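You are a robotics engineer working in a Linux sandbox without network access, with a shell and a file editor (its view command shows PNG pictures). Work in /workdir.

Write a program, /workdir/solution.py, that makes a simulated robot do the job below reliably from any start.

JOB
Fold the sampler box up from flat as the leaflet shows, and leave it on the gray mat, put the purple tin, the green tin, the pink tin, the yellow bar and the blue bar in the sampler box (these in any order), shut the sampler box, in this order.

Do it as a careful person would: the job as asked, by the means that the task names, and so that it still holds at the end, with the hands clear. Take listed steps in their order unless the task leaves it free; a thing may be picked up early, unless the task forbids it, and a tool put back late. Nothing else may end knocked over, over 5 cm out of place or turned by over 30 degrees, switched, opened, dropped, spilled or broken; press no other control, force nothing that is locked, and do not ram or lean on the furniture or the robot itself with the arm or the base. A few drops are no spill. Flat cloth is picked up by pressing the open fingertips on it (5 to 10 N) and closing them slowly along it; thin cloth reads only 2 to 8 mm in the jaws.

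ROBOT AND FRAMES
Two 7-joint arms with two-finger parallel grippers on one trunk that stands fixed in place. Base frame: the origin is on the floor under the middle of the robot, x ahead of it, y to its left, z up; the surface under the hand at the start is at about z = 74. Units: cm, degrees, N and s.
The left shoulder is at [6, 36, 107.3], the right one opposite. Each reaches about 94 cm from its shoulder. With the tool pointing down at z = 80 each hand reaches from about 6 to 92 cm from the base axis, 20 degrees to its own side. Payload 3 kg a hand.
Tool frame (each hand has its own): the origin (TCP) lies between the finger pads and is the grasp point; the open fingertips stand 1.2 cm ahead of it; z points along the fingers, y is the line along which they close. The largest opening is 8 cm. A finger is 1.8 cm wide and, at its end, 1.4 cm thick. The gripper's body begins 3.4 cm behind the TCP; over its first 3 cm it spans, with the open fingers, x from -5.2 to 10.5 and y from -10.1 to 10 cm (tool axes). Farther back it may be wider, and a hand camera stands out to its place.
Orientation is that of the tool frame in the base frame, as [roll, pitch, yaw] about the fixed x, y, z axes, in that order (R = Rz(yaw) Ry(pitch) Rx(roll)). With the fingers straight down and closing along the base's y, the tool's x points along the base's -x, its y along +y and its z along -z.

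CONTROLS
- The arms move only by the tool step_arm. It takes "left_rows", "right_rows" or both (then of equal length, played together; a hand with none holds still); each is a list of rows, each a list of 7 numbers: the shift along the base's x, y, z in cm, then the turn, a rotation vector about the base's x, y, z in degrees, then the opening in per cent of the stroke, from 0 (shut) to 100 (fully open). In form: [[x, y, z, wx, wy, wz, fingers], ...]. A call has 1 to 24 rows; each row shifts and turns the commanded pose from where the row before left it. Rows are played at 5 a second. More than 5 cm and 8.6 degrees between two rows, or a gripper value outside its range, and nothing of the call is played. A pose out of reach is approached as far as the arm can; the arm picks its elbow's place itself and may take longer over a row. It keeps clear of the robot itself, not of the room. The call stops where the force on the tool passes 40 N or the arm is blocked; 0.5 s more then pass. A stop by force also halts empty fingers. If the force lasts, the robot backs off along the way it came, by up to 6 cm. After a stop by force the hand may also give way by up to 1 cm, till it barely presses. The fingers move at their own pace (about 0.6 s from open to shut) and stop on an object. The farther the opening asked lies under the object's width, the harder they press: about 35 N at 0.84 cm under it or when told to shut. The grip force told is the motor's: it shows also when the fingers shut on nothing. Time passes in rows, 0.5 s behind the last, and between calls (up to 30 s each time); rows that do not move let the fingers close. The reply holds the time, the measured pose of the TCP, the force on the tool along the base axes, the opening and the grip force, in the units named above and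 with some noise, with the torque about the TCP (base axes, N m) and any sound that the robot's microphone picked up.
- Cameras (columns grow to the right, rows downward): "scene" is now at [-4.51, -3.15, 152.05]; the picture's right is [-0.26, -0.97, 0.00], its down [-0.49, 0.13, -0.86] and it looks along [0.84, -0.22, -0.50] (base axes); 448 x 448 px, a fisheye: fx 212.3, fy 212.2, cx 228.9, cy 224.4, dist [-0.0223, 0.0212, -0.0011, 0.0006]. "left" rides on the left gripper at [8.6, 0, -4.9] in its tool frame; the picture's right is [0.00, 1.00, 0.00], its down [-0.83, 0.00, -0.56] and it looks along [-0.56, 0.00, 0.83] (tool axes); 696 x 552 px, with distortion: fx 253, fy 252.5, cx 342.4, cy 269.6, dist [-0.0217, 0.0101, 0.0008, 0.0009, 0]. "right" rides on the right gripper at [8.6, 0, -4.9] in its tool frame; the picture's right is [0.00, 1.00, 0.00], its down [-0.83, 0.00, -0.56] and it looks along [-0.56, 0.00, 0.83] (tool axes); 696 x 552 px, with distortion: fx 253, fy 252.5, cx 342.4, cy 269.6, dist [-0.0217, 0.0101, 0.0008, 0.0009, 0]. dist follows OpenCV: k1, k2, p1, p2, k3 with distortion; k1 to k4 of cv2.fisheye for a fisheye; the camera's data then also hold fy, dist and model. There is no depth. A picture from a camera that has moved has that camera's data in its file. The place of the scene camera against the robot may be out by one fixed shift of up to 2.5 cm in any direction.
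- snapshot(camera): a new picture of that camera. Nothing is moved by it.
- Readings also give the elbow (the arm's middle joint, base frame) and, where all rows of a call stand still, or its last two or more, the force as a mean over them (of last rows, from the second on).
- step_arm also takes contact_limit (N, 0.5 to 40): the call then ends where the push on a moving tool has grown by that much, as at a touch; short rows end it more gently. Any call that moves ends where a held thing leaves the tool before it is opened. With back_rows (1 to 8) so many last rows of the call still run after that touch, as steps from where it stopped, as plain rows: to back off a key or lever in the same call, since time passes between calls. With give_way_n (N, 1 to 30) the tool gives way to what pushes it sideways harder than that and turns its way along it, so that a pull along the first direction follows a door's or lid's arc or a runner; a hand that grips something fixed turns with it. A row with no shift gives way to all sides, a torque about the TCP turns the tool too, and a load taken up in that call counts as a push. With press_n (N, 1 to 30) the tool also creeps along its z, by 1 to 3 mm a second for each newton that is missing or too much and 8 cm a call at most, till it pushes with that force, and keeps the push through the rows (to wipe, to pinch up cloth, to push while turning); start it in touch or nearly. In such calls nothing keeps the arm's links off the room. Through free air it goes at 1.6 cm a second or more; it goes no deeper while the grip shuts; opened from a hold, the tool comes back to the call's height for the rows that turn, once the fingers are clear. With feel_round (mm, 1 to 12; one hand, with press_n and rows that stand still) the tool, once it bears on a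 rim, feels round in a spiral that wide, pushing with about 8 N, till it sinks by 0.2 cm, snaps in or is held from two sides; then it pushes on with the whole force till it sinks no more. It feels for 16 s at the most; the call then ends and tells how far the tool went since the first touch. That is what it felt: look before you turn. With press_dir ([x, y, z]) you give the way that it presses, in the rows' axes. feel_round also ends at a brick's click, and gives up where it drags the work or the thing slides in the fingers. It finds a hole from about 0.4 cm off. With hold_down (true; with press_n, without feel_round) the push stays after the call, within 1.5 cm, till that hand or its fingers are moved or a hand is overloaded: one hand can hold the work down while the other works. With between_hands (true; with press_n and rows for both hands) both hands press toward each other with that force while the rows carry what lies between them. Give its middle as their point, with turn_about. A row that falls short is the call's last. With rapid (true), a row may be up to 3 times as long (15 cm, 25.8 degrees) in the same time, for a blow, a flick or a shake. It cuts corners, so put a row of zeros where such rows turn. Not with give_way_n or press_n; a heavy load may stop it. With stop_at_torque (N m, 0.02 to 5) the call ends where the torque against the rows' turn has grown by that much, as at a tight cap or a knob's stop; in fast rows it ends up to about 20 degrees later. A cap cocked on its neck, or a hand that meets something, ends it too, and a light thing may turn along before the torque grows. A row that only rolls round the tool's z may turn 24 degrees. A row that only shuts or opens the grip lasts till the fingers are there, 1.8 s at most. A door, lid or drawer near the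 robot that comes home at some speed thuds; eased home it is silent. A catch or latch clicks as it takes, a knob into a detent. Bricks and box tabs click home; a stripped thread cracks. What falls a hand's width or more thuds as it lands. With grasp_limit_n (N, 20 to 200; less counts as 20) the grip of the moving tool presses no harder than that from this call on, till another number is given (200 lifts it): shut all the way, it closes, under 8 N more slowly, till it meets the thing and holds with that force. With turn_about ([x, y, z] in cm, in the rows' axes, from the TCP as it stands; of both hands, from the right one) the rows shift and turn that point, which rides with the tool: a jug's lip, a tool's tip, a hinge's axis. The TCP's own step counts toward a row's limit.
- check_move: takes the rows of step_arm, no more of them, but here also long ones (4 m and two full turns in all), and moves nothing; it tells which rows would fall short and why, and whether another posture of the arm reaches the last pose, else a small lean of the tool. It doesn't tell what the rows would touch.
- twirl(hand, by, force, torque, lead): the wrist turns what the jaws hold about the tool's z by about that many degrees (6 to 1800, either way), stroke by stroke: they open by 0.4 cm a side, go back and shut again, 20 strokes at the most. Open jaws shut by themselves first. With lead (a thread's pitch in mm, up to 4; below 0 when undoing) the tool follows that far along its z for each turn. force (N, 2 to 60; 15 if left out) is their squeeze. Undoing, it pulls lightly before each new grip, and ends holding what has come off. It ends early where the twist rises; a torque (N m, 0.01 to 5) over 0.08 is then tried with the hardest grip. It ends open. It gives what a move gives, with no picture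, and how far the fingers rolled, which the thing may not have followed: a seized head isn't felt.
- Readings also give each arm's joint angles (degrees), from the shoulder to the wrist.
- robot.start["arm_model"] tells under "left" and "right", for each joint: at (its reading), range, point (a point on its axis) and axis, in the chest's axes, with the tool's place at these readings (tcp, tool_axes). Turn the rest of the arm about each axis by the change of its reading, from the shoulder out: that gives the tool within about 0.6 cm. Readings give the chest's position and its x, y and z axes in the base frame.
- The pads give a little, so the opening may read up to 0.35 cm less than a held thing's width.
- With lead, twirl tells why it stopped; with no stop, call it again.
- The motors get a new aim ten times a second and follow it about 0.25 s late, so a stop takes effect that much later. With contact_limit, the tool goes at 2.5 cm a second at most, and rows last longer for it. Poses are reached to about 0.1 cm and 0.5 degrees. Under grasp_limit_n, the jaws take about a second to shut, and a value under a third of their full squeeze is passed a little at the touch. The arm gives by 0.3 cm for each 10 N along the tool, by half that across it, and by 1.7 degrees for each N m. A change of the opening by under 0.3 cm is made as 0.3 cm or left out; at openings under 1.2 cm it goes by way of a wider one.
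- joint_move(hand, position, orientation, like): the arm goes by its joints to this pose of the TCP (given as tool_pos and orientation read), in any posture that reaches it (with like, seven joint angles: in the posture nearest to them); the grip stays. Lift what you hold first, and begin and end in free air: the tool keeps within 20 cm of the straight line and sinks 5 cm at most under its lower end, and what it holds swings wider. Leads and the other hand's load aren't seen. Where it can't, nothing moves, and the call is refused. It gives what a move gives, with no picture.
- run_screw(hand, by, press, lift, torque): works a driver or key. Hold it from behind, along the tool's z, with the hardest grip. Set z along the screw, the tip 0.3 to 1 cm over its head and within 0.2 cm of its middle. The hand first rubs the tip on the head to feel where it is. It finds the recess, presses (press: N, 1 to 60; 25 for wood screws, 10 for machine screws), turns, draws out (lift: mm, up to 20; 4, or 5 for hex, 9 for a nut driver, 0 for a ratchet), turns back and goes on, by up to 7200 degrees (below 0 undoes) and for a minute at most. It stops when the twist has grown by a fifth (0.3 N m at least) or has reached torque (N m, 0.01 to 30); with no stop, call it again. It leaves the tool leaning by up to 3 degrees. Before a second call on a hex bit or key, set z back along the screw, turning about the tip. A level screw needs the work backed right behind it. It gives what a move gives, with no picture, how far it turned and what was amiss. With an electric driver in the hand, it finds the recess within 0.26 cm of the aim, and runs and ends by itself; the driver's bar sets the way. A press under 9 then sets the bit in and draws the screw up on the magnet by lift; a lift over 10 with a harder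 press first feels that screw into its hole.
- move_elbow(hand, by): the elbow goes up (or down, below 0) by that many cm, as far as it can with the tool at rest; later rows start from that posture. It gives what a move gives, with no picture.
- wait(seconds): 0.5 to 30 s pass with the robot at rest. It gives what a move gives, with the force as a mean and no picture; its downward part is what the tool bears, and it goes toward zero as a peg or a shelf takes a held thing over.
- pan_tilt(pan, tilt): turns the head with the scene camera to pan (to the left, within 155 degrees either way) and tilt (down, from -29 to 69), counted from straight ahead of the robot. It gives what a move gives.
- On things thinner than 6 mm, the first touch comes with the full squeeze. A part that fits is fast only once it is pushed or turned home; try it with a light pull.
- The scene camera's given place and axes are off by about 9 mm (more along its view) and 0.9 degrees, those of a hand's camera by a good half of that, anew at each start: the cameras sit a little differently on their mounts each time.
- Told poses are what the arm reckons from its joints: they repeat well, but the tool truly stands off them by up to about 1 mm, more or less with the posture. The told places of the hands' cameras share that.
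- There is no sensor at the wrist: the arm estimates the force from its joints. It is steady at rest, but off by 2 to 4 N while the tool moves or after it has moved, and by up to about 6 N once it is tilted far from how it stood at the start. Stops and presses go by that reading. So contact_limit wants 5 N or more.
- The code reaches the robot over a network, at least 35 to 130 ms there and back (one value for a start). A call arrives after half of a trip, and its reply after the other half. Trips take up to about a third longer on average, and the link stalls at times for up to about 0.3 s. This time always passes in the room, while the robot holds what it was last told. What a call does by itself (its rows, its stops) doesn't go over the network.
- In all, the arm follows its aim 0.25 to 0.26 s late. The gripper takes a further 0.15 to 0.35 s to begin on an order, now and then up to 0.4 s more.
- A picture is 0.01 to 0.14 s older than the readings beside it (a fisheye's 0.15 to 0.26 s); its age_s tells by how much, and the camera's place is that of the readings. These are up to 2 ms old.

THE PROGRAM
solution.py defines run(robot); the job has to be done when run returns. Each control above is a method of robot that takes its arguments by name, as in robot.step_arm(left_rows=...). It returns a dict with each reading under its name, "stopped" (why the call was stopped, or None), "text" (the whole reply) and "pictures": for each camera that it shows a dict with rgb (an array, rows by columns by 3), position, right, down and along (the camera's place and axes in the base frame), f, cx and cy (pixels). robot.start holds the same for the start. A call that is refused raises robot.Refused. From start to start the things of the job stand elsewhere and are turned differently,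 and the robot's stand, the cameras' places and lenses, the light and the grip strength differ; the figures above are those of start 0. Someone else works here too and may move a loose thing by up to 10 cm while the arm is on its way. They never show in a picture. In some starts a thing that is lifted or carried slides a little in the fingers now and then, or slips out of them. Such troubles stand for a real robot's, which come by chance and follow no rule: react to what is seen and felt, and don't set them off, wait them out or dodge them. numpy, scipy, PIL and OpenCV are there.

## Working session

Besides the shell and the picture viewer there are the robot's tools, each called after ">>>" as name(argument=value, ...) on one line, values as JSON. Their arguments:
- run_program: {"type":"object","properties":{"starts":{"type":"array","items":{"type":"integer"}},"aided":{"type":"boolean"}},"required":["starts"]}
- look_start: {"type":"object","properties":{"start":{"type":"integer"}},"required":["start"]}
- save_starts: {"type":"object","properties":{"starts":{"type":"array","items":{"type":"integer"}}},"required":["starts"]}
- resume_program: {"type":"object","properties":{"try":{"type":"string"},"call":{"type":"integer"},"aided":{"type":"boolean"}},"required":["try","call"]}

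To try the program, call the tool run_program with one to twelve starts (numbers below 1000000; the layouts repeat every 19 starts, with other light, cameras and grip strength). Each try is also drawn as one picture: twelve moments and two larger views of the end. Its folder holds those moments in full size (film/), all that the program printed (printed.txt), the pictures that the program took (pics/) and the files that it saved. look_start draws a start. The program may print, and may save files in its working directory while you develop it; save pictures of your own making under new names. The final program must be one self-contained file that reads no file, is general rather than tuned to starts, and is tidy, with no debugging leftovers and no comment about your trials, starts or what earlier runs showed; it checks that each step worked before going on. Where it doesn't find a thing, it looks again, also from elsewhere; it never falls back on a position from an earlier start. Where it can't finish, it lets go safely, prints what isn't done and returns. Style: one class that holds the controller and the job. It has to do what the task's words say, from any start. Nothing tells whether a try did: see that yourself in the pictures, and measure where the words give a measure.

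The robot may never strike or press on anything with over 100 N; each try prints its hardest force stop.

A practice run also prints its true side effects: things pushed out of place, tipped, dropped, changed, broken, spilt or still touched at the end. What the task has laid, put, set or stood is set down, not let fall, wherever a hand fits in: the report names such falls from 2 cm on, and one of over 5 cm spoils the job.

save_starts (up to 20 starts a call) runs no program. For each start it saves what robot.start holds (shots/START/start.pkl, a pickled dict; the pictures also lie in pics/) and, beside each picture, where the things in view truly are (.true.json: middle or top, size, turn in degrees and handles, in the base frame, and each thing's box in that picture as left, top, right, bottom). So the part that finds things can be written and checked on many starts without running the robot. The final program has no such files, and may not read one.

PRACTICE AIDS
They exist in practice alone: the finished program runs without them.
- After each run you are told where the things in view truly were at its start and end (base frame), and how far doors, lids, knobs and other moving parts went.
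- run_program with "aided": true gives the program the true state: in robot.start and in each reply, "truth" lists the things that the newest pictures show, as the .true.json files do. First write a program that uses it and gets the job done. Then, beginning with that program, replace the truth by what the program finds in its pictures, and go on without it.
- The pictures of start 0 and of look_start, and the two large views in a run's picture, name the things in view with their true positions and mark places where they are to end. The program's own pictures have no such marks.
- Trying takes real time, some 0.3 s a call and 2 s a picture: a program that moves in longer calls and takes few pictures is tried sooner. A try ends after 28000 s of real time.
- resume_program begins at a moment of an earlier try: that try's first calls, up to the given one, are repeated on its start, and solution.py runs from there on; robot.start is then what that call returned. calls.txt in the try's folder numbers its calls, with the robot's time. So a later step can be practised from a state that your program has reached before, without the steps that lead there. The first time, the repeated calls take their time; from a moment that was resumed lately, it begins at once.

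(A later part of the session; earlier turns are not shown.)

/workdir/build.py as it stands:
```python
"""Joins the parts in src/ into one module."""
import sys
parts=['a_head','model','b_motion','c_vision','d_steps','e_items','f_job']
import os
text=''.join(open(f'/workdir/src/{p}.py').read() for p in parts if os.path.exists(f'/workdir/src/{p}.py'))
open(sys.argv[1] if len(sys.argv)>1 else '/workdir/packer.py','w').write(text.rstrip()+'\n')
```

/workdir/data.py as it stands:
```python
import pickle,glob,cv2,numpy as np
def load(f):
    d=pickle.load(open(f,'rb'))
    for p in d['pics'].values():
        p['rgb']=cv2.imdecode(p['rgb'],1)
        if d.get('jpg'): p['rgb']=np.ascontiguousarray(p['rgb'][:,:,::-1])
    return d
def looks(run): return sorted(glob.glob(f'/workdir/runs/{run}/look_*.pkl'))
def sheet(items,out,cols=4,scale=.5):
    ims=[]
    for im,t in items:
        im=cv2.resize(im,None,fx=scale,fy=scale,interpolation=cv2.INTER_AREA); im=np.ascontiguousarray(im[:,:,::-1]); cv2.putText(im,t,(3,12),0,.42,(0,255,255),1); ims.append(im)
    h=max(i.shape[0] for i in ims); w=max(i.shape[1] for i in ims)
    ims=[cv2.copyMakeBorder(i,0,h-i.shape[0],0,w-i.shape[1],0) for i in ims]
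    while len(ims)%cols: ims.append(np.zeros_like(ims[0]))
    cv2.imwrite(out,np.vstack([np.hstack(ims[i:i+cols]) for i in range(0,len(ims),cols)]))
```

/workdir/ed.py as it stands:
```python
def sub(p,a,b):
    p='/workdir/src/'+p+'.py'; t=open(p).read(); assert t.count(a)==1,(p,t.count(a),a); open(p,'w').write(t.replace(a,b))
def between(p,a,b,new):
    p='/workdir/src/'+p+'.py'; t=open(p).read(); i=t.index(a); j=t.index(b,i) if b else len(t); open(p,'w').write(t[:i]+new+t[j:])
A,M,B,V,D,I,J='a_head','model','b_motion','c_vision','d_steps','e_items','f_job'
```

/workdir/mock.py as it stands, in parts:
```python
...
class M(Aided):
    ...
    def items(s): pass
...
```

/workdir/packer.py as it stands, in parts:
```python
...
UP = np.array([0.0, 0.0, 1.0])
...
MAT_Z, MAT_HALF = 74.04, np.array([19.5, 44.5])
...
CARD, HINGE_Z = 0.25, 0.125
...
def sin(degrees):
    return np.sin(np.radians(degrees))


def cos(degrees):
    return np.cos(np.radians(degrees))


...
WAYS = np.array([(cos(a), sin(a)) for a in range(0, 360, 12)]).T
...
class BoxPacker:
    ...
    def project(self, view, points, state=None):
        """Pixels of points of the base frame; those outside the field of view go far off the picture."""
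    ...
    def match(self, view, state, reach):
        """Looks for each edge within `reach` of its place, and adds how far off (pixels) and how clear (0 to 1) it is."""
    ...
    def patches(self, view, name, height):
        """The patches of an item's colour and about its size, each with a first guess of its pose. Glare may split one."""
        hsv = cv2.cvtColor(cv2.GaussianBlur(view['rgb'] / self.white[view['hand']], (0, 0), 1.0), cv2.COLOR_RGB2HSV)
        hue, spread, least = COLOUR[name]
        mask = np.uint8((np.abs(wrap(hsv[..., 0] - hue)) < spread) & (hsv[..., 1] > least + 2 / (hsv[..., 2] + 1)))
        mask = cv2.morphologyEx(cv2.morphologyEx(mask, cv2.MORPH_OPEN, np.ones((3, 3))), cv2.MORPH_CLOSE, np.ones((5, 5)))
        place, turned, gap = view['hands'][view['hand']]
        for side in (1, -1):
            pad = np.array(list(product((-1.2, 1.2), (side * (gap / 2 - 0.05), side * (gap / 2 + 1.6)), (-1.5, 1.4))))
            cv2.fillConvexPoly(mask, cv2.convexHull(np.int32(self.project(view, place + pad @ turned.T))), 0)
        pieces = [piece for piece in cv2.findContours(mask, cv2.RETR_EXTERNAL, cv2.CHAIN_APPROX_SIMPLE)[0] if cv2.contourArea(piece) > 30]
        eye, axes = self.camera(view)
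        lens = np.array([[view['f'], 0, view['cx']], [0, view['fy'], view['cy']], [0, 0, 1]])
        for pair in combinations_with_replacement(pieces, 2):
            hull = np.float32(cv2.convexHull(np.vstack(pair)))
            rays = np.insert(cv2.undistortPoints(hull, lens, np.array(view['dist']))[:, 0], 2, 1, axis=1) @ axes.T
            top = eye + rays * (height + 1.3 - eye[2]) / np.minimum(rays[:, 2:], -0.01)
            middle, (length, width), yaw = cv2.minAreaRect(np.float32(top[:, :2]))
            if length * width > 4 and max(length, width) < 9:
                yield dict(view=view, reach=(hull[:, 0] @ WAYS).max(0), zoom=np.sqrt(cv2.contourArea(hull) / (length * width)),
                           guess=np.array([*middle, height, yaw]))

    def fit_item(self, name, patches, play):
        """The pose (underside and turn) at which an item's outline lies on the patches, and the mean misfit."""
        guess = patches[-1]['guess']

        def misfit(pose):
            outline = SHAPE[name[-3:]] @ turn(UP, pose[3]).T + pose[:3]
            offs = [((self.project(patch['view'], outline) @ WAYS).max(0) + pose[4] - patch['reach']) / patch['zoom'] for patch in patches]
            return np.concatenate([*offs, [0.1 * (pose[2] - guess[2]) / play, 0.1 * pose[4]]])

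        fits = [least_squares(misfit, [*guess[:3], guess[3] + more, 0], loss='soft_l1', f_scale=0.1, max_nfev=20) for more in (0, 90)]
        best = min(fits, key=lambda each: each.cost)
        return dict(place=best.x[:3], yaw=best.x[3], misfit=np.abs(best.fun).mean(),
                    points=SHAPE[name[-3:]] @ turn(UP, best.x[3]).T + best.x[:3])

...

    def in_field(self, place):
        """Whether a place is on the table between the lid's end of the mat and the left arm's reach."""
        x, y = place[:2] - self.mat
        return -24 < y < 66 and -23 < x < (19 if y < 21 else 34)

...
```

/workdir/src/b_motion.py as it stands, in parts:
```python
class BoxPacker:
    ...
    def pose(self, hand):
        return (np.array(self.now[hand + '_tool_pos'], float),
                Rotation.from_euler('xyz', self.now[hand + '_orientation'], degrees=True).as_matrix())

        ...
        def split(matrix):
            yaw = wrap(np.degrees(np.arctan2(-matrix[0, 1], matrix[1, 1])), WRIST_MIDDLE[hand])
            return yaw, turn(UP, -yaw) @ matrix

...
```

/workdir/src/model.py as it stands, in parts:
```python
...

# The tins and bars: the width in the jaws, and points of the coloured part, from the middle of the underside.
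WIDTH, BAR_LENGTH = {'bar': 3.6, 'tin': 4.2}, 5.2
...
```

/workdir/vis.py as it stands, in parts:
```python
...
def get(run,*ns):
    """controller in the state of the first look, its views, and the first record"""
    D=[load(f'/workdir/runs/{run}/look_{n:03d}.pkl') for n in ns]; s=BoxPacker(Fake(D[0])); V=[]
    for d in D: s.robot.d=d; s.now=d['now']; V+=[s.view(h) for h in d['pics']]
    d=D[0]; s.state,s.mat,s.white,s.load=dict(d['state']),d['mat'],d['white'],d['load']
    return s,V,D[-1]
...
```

View /workdir/pics/t.png

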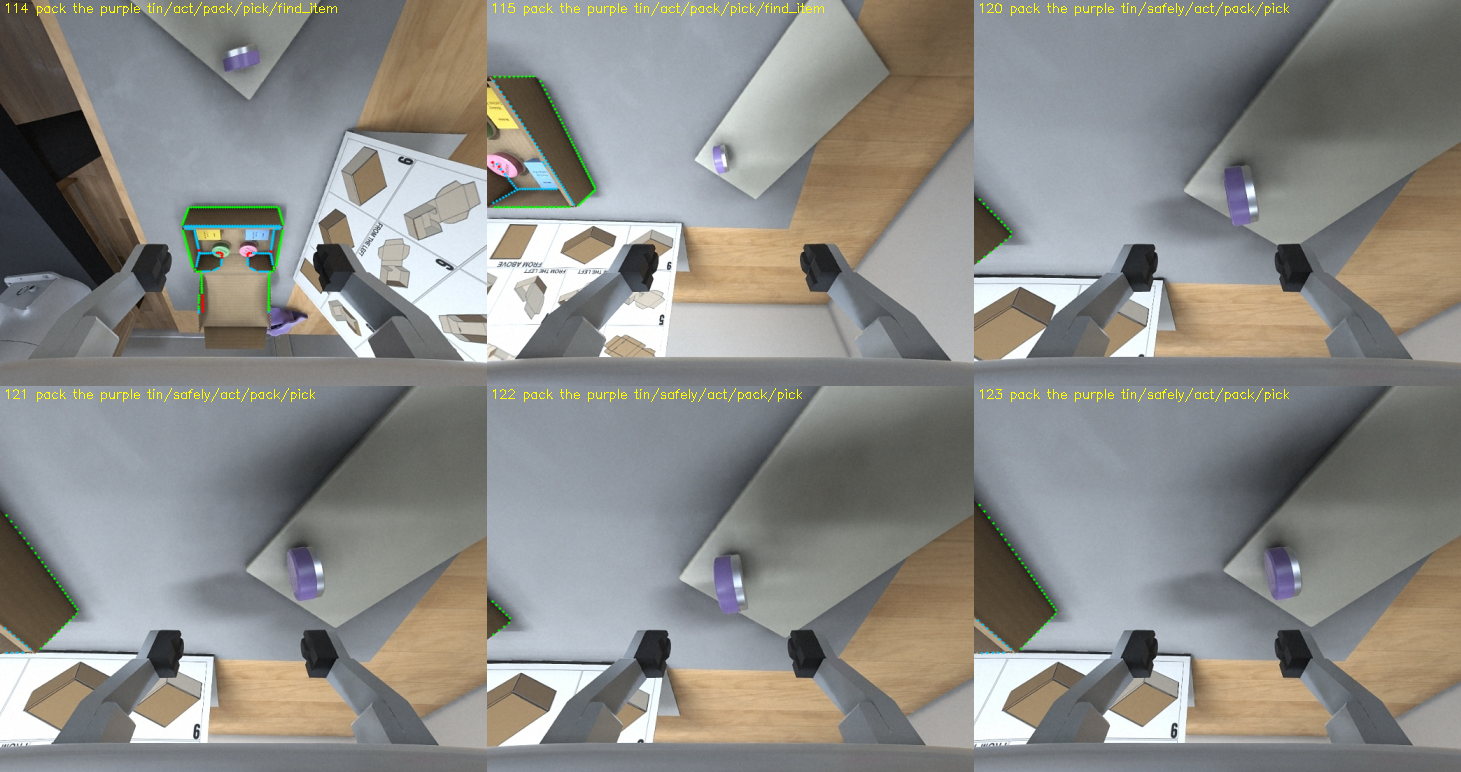

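```bash
cd /workdir && for r in runs/05[5-9]*; do awk -v r=$r '/^== pack/{p=1} /^== shut/{p=0} p&&/STOP|at stop|>> pack|tilt [1-9]/{print r": "substr($0,1,190)}' $r/trace.txt | head -12; done; ls *.py; ls shots | head -30
```

```text
runs/055_start21:   in hand purple tin [ 0.1 -0.   0.6] tilt 1 gap 4.15 tipz 8.0 t=83.3
runs/055_start21:   spot L27 purple tin x1 misfit 0.10 at [0.5 1.7 7.9] err [-0.32 -0.06  0.22] tilt 1
runs/055_start21:   in hand pink tin [-0.  -0.   0.8] tilt 1 gap 4.15 tipz 8.0 t=133.7
runs/055_start21:   spot L41 pink tin x1 misfit 0.11 at [-3.4  3.4  7.8] err [0.08 0.43 0.33] tilt 1
runs/055_start22:   spot L13 yellow bar x1 misfit 0.03 at [ 5.  -1.6  7.4] err [ 0.06 -0.12 -0.1 ] tilt 1
runs/055_start22:   spot L20 blue bar x1 misfit 0.03 at [-5.1 -1.8  7.3] err [ 0.15 -0.07 -0.11] tilt 1
runs/055_start22:   in hand purple tin [0.1 0.1 0.6] tilt 1 gap 4.11 tipz 8.0 t=88.4
runs/055_start22:   spot L34 green tin x1 misfit 0.05 at [3.3 3.7 7.7] err [-0.04  0.08  0.05] tilt 1
runs/055_start22:   in hand pink tin [0.1 0.  0.6] tilt 1 gap 4.15 tipz 8.0 t=141.4
runs/055_start22:   spot L43 pink tin x1 misfit 0.08 at [-3.3  3.4  7.9] err [-0.01  0.22  0.19] tilt 1
runs/055_start23:   spot L20 blue bar x1 misfit 0.05 at [-5.  -1.8  7.4] err [ 0.05 -0.12 -0.05] tilt 1
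runs/055_start23:   spot L27 purple tin x1 misfit 0.09 at [0.2 1.6 7.7] err [-0.43  0.12  0.19] tilt 1
runs/055_start23:   in hand green tin [-0.1  0.1  0.8] tilt 1 gap 4.15 tipz 8.0 t=107.5
runs/055_start23:   spot L34 green tin x1 misfit 0.06 at [3.2 3.7 7.7] err [0.2  0.3  0.25] tilt 1
runs/055_start23:   STOP t=125 #94 stopped in row 2 (left hand): the arm was blocked (forearm on something outside); the commanded pose is now the measured one
runs/055_start23:   at stop t=125 #94 q6=39| L 11.7 -48.6 8.5 F 0 2 1 g6.5 | R -0.0 33.0 18.0 F -1 -1 1 g8.0 | box -0.0 -0.0 y-1 
runs/055_start23: >> pack the pink tin: stopped in row 2 (left hand): the arm was blocked (forearm on something outside); the commanded pose is now the measured one
runs/055_start23:   STOP t=139 #108 stopped in row 6 (left hand): the arm was blocked; the commanded pose is now the measured one
runs/055_start23:   at stop t=139 #108 q6=40| L 12.0 -47.0 9.5 F 1 0 -0 g6.8 | R -0.0 32.8 18.1 F -2 -1 1 g8.0 | box -0.0 -0.1 y-0 
runs/055_start23: >> pack the pink tin: stopped in row 6 (left hand): the arm was blocked; the commanded pose is now the measured one
runs/055_start23:   STOP t=153 #122 stopped in row 5 (left hand): the arm was blocked (forearm on something outside); the commanded pose is now the measured one
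runs/055_start23:   at stop t=153 #122 q6=40| L 14.7 -39.7 16.2 F 1 1 0 g6.5 | R -0.0 32.9 18.4 F 1 -0 1 g8.0 | box -0.0 -0.1 y-0 
runs/055_start24:   in hand purple tin [-0.   0.1  0.8] tilt 1 gap 4.15 tipz 8.0 t=89.3
runs/055_start24:   spot L27 purple tin x1 misfit 0.09 at [0.3 1.7 7.7] err [-0.21 -0.32  0.22] tilt 1
runs/055_start24:   spot L34 green tin x1 misfit 0.06 at [3.2 3.6 7.6] err [-0.05  0.07  0.05] tilt 1
runs/055_start24:   in hand pink tin [-0.1  0.1  0.8] tilt 2 gap 4.16 tipz 8.0 t=143.9
runs/055_start24:   spot L41 pink tin x1 misfit 0.07 at [-3.4  3.4  7.7] err [-0.12  0.2   0.18] tilt 1
runs/055_start25:   in hand yellow bar [ 0.1 -0.   0.8] tilt 1 gap 3.55 tipz 8.0 t=30.9
runs/055_start25:   spot L13 yellow bar x1 misfit 0.05 at [ 5.1 -1.7  7.6] err [ 0.09 -0.08  0.03] tilt 1
runs/055_start25:   spot L20 blue bar x1 misfit 0.02 at [-5.3 -1.8  7.4] err [ 0.15 -0.15 -0.11] tilt 1
runs/055_start25:   in hand pink tin [ 0.2 -0.   0.8] tilt 1 gap 4.14 tipz 7.9 t=128.5
runs/055_start26:   spot L20 blue bar x1 misfit 0.04 at [-5.4 -1.8  7.4] err [ 0.21  0.23 -0.1 ] tilt 1
runs/055_start26:   spot L27 purple tin x1 misfit 0.08 at [0.3 1.6 7.8] err [-0.22 -0.    0.12] tilt 1
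runs/055_start26:   STOP t=113 #82 stopped in row 4 (left hand): the held thing left the tool; the commanded pose is now the measured one
runs/055_start26:   at stop t=113 #82 q6=25| L -6.0 -21.6 8.0 F -0 2 -2 g2.5 | R 0.0 33.1 18.0 F 0 3 0 g8.0 | box 0.2 0.2 y0 
runs/055_start26:   in hand green tin [ 2.2 -2.4  7.9] tilt 11 gap 2.54 tipz 8.0 t=113.1
runs/055_start26: >> pack the green tin: stopped in row 4 (left hand): the held thing left the tool; the commanded pose is now the measured one
runs/055_start26:   spot L39 green tin x1 misfit 0.02 at [ -3.3 -20.5   0.6] err [-0.01  0.29  0.44] tilt 4
runs/055_start26:   spot L41 green tin x2 misfit 0.05 at [ -3.2 -20.4   0.1] err [-0.    0.17 -0.08] tilt 4
runs/055_start26:   STOP t=136 #103 stopped in row 4 (left hand): the held thing left the tool; the commanded pose is now the measured one
runs/055_start26:   at stop t=136 #103 q6=26| L -3.2 -20.4 7.2 F 1 1 -2 g2.6 | R -0.0 33.1 18.1 F 0 1 1 g8.0 | box 0.2 0.1 y1 
runs/055_start26:   in hand green tin [-0.1 -0.9  7.4] tilt 5 gap 2.57 tipz 7.2 t=135.8
runs/055_start26: >> pack the green tin: stopped in row 4 (left hand): the held thing left the tool; the commanded pose is now the measured one
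runs/055_start27:   in hand yellow bar [ 0.1 -0.   0.8] tilt 1 gap 3.56 tipz 8.0 t=31.9
runs/055_start27:   spot L20 blue bar x1 misfit 0.04 at [-5.2 -1.7  7.4] err [ 0.17  0.02 -0.03] tilt 1
runs/055_start27:   in hand purple tin [0.1 0.1 0.8] tilt 1 gap 4.12 tipz 8.0 t=84.9
runs/055_start27:   in hand pink tin [0.  0.  0.8] tilt 1 gap 4.12 tipz 8.0 t=136.7
runs/055_start30:   spot L20 blue bar x1 misfit 0.05 at [-5.2 -1.7  7.4] err [ 0.2  -0.14 -0.11] tilt 1
runs/055_start30:   spot L27 purple tin x1 misfit 0.10 at [0.3 1.7 7.7] err [-0.26 -0.19  0.16] tilt 1
runs/055_start30:   in hand green tin [0.  0.1 0.7] tilt 1 gap 4.14 tipz 8.0 t=117.5
runs/055_start30:   spot L34 green tin x1 misfit 0.05 at [3.2 3.7 7.7] err [0.13 0.1  0.08] tilt 1
runs/056_start20:   spot L103 blue bar x1 misfit 0.02 at [-2.3 -1.5  7.1] err [ 0.13  0.06 -0.09] tilt 1
runs/056_start45:   spot L98 blue bar x1 misfit 0.02 at [-2.3 -1.3  6.9] err [ 0.09 -0.12 -0.02] tilt 1
runs/056_start49:   spot L98 pink tin x1 misfit 0.16 at [-1.4 -1.8  6.9] err [ 0.08  0.04 -0.19] tilt 1
runs/056_start49:   spot L105 yellow bar x1 misfit 0.06 at [ 2.1 -1.4  6.9] err [ 0.23  0.14 -0.06] tilt 1
runs/056_start49:   spot L112 blue bar x1 misfit 0.03 at [-2.3 -1.6  6.8] err [ 0.31  0.08 -0.02] tilt 1
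runs/057_start42:   spot L126 pink tin x1 misfit 0.14 at [-1.2 -1.6  6.9] err [-0.08  0.16 -0.06] tilt 1
runs/057_start42:   spot L133 yellow bar x1 misfit 0.02 at [ 2.4 -1.6  7. ] err [-0.08 -0.01  0.11] tilt 1
runs/057_start51:   spot L104 green tin x1 misfit 0.12 at [ 1.4 -1.4  7. ] err [ 0.03 -0.07 -0.1 ] tilt 1
runs/057_start51:   spot L111 pink tin x1 misfit 0.15 at [-1.4 -1.5  7. ] err [-0.   -0.11 -0.2 ] tilt 1
runs/057_start51:   spot L132 purple tin x1 misfit 0.13 at [-0.3 -1.4  6.8] err [-0.02 -0.03 -0.21] tilt 1
runs/057_start52:   spot L107 purple tin x1 misfit 0.13 at [-0.4 -1.5  6.9] err [ 0.07  0.08 -0.14] tilt 1
runs/057_start53:   spot L84 green tin x1 misfit 0.13 at [ 1.3 -1.3  7. ] err [ 0.07 -0.14 -0.29] tilt 1
runs/057_start54:   spot L89 pink tin x1 misfit 0.15 at [-1.3 -1.8  7. ] err [ 0.    0.06 -0.07] tilt 1
runs/057_start54:   spot L103 blue bar x1 misfit 0.02 at [-2.3 -1.7  6.9] err [-0.07  0.12 -0.07] tilt 1
runs/057_start54:   spot L110 purple tin x1 misfit 0.13 at [-0.  -1.6  6.8] err [-0.06  0.07 -0.16] tilt 1
runs/059_start55:   spot L81 green tin x1 misfit 0.14 at [ 1.3 -1.4  6.9] err [ 0.04  0.02 -0.14] tilt 1
runs/059_start55:   spot L88 pink tin x1 misfit 0.15 at [-1.5 -1.8  6.9] err [ 0.07 -0.02 -0.08] tilt 1
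runs/059_start55:   spot L109 purple tin x1 misfit 0.12 at [-0.  -1.6  6.9] err [-0.04 -0.01 -0.09] tilt 1
runs/059_start56:   spot L77 green tin x1 misfit 0.14 at [ 1.2 -1.4  6.9] err [ 0.01 -0.07 -0.09] tilt 1
runs/059_start56:   spot L105 purple tin x1 misfit 0.13 at [-0.2 -1.4  6.9] err [ 0.09 -0.07 -0.1 ] tilt 1
runs/059_start57:   spot L95 yellow bar x1 misfit 0.04 at [ 2.2 -1.7  6.6] err [-0.2   0.02  0.17] tilt 1
runs/059_start57:   STOP t=535 #329 stopped in row 10 (left hand): the held thing left the tool; the commanded pose is now the measured one
runs/059_start57:   at stop t=535 #329 q6=27| L -2.2 -7.9 7.5 F -1 -2 -1 g0.4 | R 0.1 33.1 18.0 F -0 1 1 g2.0 | box -0.1 0.3 y-0 
runs/059_start57: >> pack the blue bar: stopped in row 10 (left hand): the held thing left the tool; the commanded pose is now the measured one
runs/059_start59:   spot L85 green tin x1 misfit 0.12 at [ 1.2 -1.4  6.8] err [ 0.08 -0.05 -0.13] tilt 1
runs/059_start59:   spot L92 pink tin x1 misfit 0.13 at [-1.4 -1.8  6.9] err [ 0.02 -0.06 -0.11] tilt 1
runs/059_start60:   spot L90 pink tin x1 misfit 0.13 at [-1.4 -1.8  6.6] err [-0.04  0.08  0.04] tilt 1
runs/059_start60:   spot L111 purple tin x1 misfit 0.12 at [-0.3 -1.7  6.9] err [ 0.05  0.03 -0.15] tilt 1
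runs/059_start62:   spot L111 purple tin x1 misfit 0.12 at [-0.  -1.7  6.8] err [ 0.1  -0.04 -0.1 ] tilt 1
runs/059_start63:   spot L93 green tin x1 misfit 0.13 at [ 1.3 -1.3  6.9] err [-0.04 -0.08 -0.1 ] tilt 1
runs/059_start63:   spot L100 pink tin x1 misfit 0.13 at [-1.3 -1.6  6.8] err [-0.03  0.02 -0.05] tilt 1
runs/059_start63:   spot L107 yellow bar x1 misfit 0.04 at [ 2.2 -1.6  6.9] err [-0.14 -0.1   0.08] tilt 1
runs/059_start63:   spot L121 purple tin x1 misfit 0.13 at [-0.2 -1.6  7. ] err [ 0.02 -0.09 -0.1 ] tilt 1
runs/059_start65:   spot L87 green tin x1 misfit 0.13 at [ 1.3 -1.2  6.9] err [-0.04 -0.05 -0.08] tilt 1
runs/059_start65:   spot L94 pink tin x1 misfit 0.14 at [-1.3 -1.6  6.9] err [-0.02 -0.07 -0.11] tilt 1
runs/059_start65:   spot L108 blue bar x1 misfit 0.02 at [-2.2 -1.5  7. ] err [ 0.12 -0.1  -0.13] tilt 1
runs/059_start65:   STOP t=569 #360 stopped in row 1 (left hand): the held thing left the tool; the commanded pose is now the measured one
runs/059_start65:   at stop t=569 #360 q6=22| L -1.6 -31.6 7.5 F 0 0 -0 g2.6 | R -0.0 32.9 18.1 F 1 0 -1 g2.0 | box -0.1 0.1 y-0 
runs/059_start65: >> pack the purple tin: stopped in row 1 (left hand): the held thing left the tool; the commanded pose is now the measured one
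runs/059_start65:   spot L114 purple tin x1 misfit 0.45 at [ -1.7 -32.    0.6] err [ 0.02 -0.34 -1.68] tilt 90
runs/059_start65:   spot L115 purple tin x1 misfit 0.44 at [ -2.4 -31.8   0.6] err [ 0.7  -0.44 -1.67] tilt 90
runs/059_start65:   spot L117 purple tin x1 misfit 0.41 at [ -2.2 -32.8   0.5] err [ 0.54  0.49 -1.73] tilt 90
runs/059_start65:   spot L118 purple tin x1 misfit 0.40 at [ -2.4 -30.6   0.6] err [ 0.77 -1.7  -1.67] tilt 90
runs/059_start65:   spot L120 purple tin x2 misfit 0.56 at [ -2.  -32.2   1.7] err [ 0.33 -0.13 -0.59] tilt 90
runs/059_start65:   spot L122 purple tin x2 misfit 0.59 at [ -2.  -32.1   1.8] err [ 0.31 -0.24 -0.49] tilt 90
aided.py
build.py
colours.py
data.py
dev.py
dims.py
ed.py
job.py
kin.py
lib.py
mock.py
packer.py
sol_full.py
solution.py
stages.py
stages_045.py
summ.py
summ2.py
t_agree.py
t_arm.py
t_arm2.py
t_arm3.py
t_find.py
t_items.py
t_mask.py
t_rev.py
t_scan.py
track.py
vis.py
viz.py
0
1
10
11
12
13
14
15
16
17
18
2
3
4
5
6
7
8
9
```

```bash
cd /workdir && python3 - <<'E'
import json,glob,numpy as np
for n in range(19):
    f=sorted(glob.glob(f'shots/{n}/pics/*.true.json')+glob.glob(f'shots/{n}/*.true.json'))
    T={}
    for g in f:
        d=json.load(open(g)); d=d if isinstance(d,list) else d.get('things',d)
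        for t in d: T[t['name']]=t
    m=np.array(T['gray mat']['top'][:2]); b=T.get('cream prep board') or [t for k,t in T.items() if 'board' in k][0]
    a=np.radians(b['yaw']); R=np.array([[np.cos(a),-np.sin(a)],[np.sin(a),np.cos(a)]])
    C=np.array([[x,y] for x in(-.5,.5) for y in(-.5,.5)])*b['size'][:2]@R.T+b['centre'][:2]
    print(n,m,'board min y rel mat %.1f at x %.1f'%((C[:,1]-m[1]).min(),C[C[:,1].argmin(),0]),[k for k in T if 'box' not in k and 'tin' not in k and 'bar' not in k])
E
```

```text
0 [ 62.1 -11. ] board min y rel mat 24.1 at x 64.1 ['gray mat', 'cream prep board']
1 [ 62.1 -11. ] board min y rel mat 23.8 at x 66.0 ['gray mat', 'cream prep board']Traceback (most recent call last):
  File "<stdin>", line 8, in <module>
IndexError: list index out of range
```

```bash
cd /workdir && grep -h "^  look" runs/059*/trace.txt | awk '{print $3}' | awk -F: '{print $2, $1}' | sort -n | head -12 | tr '\n' ';'; echo; grep -H "^  look" runs/05[7-9]*/trace.txt | awk '{split($4,a,":"); if(a[2]<0.72) print}' | cut -c1-170; python3 vis.py 059_start57 112; python3 - <<'E'
import json,glob,numpy as np
for n in range(19):
    f=sorted(glob.glob(f'shots/{n}/pics/*.true.json')+glob.glob(f'shots/{n}/*.true.json'))
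    T={}
    for g in f:
        d=json.load(open(g)); d=d if isinstance(d,list) else d.get('things',d)
        for t in d: T[t['name']]=t
    m=np.array(T['gray mat']['top'][:2]); B=[t for k,t in T.items() if 'box' not in k and 'tin' not in k and 'bar' not in k and 'mat' not in k and 'size' in t]
    o=''
    for b in B:
        a=np.radians(b['yaw']); R=np.array([[np.cos(a),-np.sin(a)],[np.sin(a),np.cos(a)]])
        C=np.array([[x,y] for x in(-.5,.5) for y in(-.5,.5)])*b['size'][:2]@R.T+b['centre'][:2]
        o+=' %s min y %.1f'%(b['name'],(C[:,1]-m[1]).min())
    print(n,m,o,[k for k in T if 'box' not in k and 'tin' not in k and 'bar' not in k and 'board' not in k and 'mat' not in k])
E
```

```text
0.61 79;0.74 124;0.74 126;0.75 120;0.75 124;0.77 224;0.78 131;0.78 137;0.78 211;0.78 218;0.79 150;0.79 184;
runs/057_start54/trace.txt:  look L27 236:0.70 at 59.8 -8.8 181.5 err -0.06 -0.01 0.2 nS 80:67
runs/057_start54/trace.txt:  look L28 45:0.47 at 59.8 -8.8 181.5 err -0.16 -0.01 0.2 nS 80:67
runs/059_start57/trace.txt:  look L112 79:0.61 at 58.6 -13.5 179.5 err 0.06 0.15 -0.8 
0 [ 62.1 -11. ]  cream prep board min y 24.1 []
1 [ 62.1 -11. ]  cream prep board min y 23.8 []
2 [62.1 -1. ]  []
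3 [52.1 -6. ]  cream prep board min y 23.9 []
4 [52.1 -1. ]  cream prep board min y 22.7 []
5 [ 62.1 -11. ]  []
6 [62.1 -6. ]  cream prep board min y 24.8 []
7 [ 62.1 -11. ]  cream prep board min y 29.3 []
8 [57.1 -6. ]  cream prep board min y 24.8 []
9 [ 62.1 -11. ]  cream prep board min y 23.3 []
10 [ 62.1 -11. ]  []
11 [ 52.1 -11. ]  cream prep board min y 23.6 []
12 [67.1 -1. ]  []
13 [ 52.1 -11. ]  cream prep board min y 25.7 []
14 [57.1 -6. ]  []
15 [ 57.1 -11. ]  cream prep board min y 21.8 []
16 [67.1 -6. ]  []
17 [ 57.1 -11. ]  []
18 [ 62.1 -11. ]  cream prep board min y 25.1 []
```

View /workdir/pics/t.png

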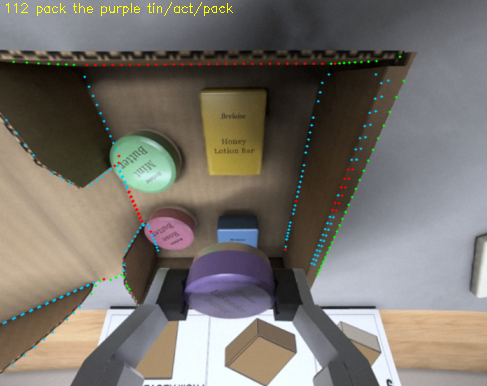

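```bash
cd /workdir && cp -r src src_059 && python3 - <<'E'
from ed import *
between(M,"# The tins and bars: the width","WAYS =",'''# The tins and bars: the width in the jaws, and points of the coloured part, from the item's middle.
WIDTH = {'bar': 3.6, 'tin': 4.2}
SHAPE = {'bar': np.array([(x, y, z) + 0.17 * axis * np.sign((x, y, z)) for axis in np.eye(3)
                          for x, y, z in product(np.linspace(-2.43, 2.43, 4), (-1.63, 0, 1.63), (-0.73, 0.73))]),
         'tin': np.array([(r * cos(a), r * sin(a), z) for a in range(0, 360, 10) for r, z in ((2.13, 0), (2.13, 0.75), (2, 0.9))])}

# Roll, pitch and yaw near which an item lies: flat, or in any way after a fall.
FLAT = {'bar': [(0, 0, 0), (0, 0, 90)], 'tin': [(0, 0, 0)]}
FALLEN = {'bar': FLAT['bar'] + [(90, 0, 0), (90, 0, 90), (0, 90, 0), (0, 90, 90)],
          'tin': FLAT['tin'] + [(180, 0, 0)] + [(90, 0, yaw) for yaw in range(0, 360, 90)]}
''')
sub(V,"yield dict(view=view, reach=","yield dict(view=view, eye=eye, reach=")
between(V,"    def fit_item(","    def in_field(",'''    def fit_item(self, name, patches, play, lie, sway):
        """The pose at which an item's outline lies on the patches, and the mean misfit.

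        Its height may differ from the guess by about `play`, and its roll and pitch from `lie` by about `sway`.
        """
        shape, guess = SHAPE[name[-3:]], patches[-1]['guess']

        def placed(pose):
            turned = Rotation.from_euler('xyz', pose[3:6], degrees=True).as_matrix()
            return turned, pose[:3] + UP * np.abs(shape @ turned[2]).max()

        def misfit(pose):
            (turned, middle), offs = placed(pose), []
            for patch in patches:
                eye = (patch['eye'] - middle) @ turned
                shown = shape[:, :2] @ eye[:2] > 0.6 * np.linalg.norm(eye[:2]) if name.endswith('tin') and eye[2] < 0.9 else slice(None)
                reach = (self.project(patch['view'], shape[shown] @ turned.T + middle) @ WAYS).max(0)
                offs.append((reach + pose[6] - patch['reach']) / patch['zoom'])
            return np.concatenate([*offs, 0.1 * np.array([(pose[2] - guess[2]) / play, *(pose[3:5] - lie[:2]) / sway, pose[6]])])

        fit = least_squares(misfit, [*guess[:3], *lie[:2], guess[3] + lie[2], 0], x_scale=[1, 1, 1, 20, 20, 20, 1],
                            loss='soft_l1', f_scale=0.1, max_nfev=20)
        turned, middle = placed(fit.x)
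        return dict(place=fit.x[:3], middle=middle, normal=turned[:, 2], tilt=np.degrees(np.arccos(min(abs(turned[2, 2]), 1))),
                    points=np.vstack([shape, -shape]) @ turned.T + middle, misfit=np.abs(fit.fun).mean())

    def spot(self, views, name, height, play, doubt=np.inf):
        """The best sighting of an item that all the views agree on, or None. Its height is known within `play`.

        Where it misfits by more than `doubt` when flat, it may lie in any way.
        """
        def best(lies, play, sway):
            return min((self.fit_item(name, patches, play, lie, sway) for patches in sightings for lie in lies[name[-3:]]),
                       key=lambda each: each['misfit'], default=None)

        sightings = [patches for patches in product(*(self.patches(view, name, height) for view in views))
                     if np.ptp([patch['guess'][:2] for patch in patches], axis=0).max() < 3 and self.in_field(patches[0]['guess'])]
        flat = best(FLAT, play, 0.3)
        if flat and flat['misfit'] > doubt:
            fallen = best(FALLEN, 1.0, 15)
            if fallen['misfit'] < 0.6 * flat['misfit']:
                return fallen
        return flat

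''')
E
python3 build.py && cat > t_lie.py <<'E'
"""Replays item sightings of recorded runs with the present code."""
from vis import *
import glob,re
def rows(run):
    for l in open(f'/workdir/runs/{run}/trace.txt'):
        m=re.match(r'  spot L(\d+) (\w+ \w+) x(\d) (misfit (\S+))?',l)
        if m: yield int(m[1]),m[2],int(m[3]),m[5]
if __name__=='__main__':
  run=sys.argv[1]; lo,hi=int(sys.argv[2]),int(sys.argv[3])
  for n,name,k,old in rows(run):
    if not lo<=n<=hi: continue
    s,V,d=get(run,*range(n-k+1,n+1))
    if s.load: continue
    t0=time.time(); inbox='packed' in d['tag'] or 'astray' in d['tag']
    r=s.spot(V,name,MAT_Z+(CARD if inbox else .6),1.0 if k>1 else .1,.12); t=d['T'][name]
    print(n,name,k,d['tag'].split('/')[-1],'old',old,r and 'new %.2f tilt %.0f/%d err %s n %s'%(r['misfit'],r['tilt'],t['tilt'],(r['middle']-t['centre']).round(2),r['normal'].round(2)),'%.1fs'%(time.time()-t0))
E
python3 t_lie.py 059_start65 80 124
```

```text
83 green tin 1 find_item old 0.01 new 0.01 tilt 0/0 err [ 0.06  0.06 -0.36] n [-0.  0.  1.] 0.0s
85 green tin 2 pick old 0.04 new 0.04 tilt 0/0 err [ 0.01 -0.06  0.07] n [-0. -0.  1.] 0.0s
89 green tin 1 packed old 0.02 new 0.02 tilt 0/0 err [-0.09 -0.1  -0.02] n [0. 0. 1.] 0.0s
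90 pink tin 1 find_item old 0.02 new 0.02 tilt 0/0 err [-0.13  0.08 -0.35] n [ 0. -0.  1.] 0.0s
92 pink tin 2 pick old 0.04 new 0.04 tilt 0/0 err [ 0.01 -0.05 -0.04] n [-0. -0.  1.] 0.0s
96 pink tin 1 packed old 0.01 new 0.02 tilt 0/0 err [ 0.02 -0.1  -0.01] n [-0.  0.  1.] 0.0s
97 yellow bar 1 find_item old 0.03 new 0.04 tilt 0/0 err [ 0.2   0.03 -0.36] n [ 0. -0.  1.] 0.0s
99 yellow bar 2 pick old 0.01 new 0.01 tilt 0/0 err [-0.05 -0.09  0.07] n [-0.  0.  1.] 0.0s
103 yellow bar 1 packed old 0.02 new 0.03 tilt 0/0 err [-0.04 -0.06 -0.01] n [0. 0. 1.] 0.0s
104 blue bar 1 find_item old 0.03 new 0.03 tilt 0/0 err [-0.04  0.19 -0.36] n [-0.  0.  1.] 0.0s
106 blue bar 2 pick old 0.02 new 0.02 tilt 0/0 err [ 0.03 -0.08  0.01] n [-0.  0.  1.] 0.0s
110 blue bar 1 packed old 0.02 new 0.02 tilt 0/0 err [ 0.02  0.01 -0.02] n [-0.  0.  1.] 0.0s
111 purple tin 1 find_item old 0.07 new 0.08 tilt 0/0 err [ 0.08 -0.04 -0.36] n [-0. -0.  1.] 0.0s
113 purple tin 2 pick old 0.04 new 0.04 tilt 0/0 err [-0.01 -0.12  0.06] n [-0. -0.  1.] 0.0s
114 purple tin 1 find_item old 0.45 new 0.03 tilt 83/90 err [-0.12  0.16 -0.81] n [ 0.24 -0.96  0.12] 0.1s
115 purple tin 1 find_item old 0.44 new 0.03 tilt 88/90 err [ 0.29  0.07 -0.74] n [ 0.25 -0.97 -0.04] 0.1s
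116 purple tin 1 find_item old None None 0.0s
117 purple tin 1 find_item old 0.41 new 0.02 tilt 87/90 err [ 0.02  0.39 -0.33] n [ 0.21 -0.98  0.06] 0.1s
118 purple tin 1 find_item old 0.40 new 0.03 tilt 85/90 err [ 0.36 -0.59 -0.73] n [ 0.22 -0.97  0.09] 0.1s
120 purple tin 2 pick old 0.56 new 0.06 tilt 86/90 err [-0.08  0.04  0.17] n [ 0.17 -0.98  0.07] 0.2s
122 purple tin 2 pick old 0.59 new 0.06 tilt 89/90 err [-0.11  0.1   0.23] n [ 0.22 -0.98  0.02] 0.2s
124 purple tin 2 pick old 0.59 new 0.06 tilt 90/90 err [-0.03  0.16  0.08] n [ 0.23 -0.97 -0.01] 0.1s
```

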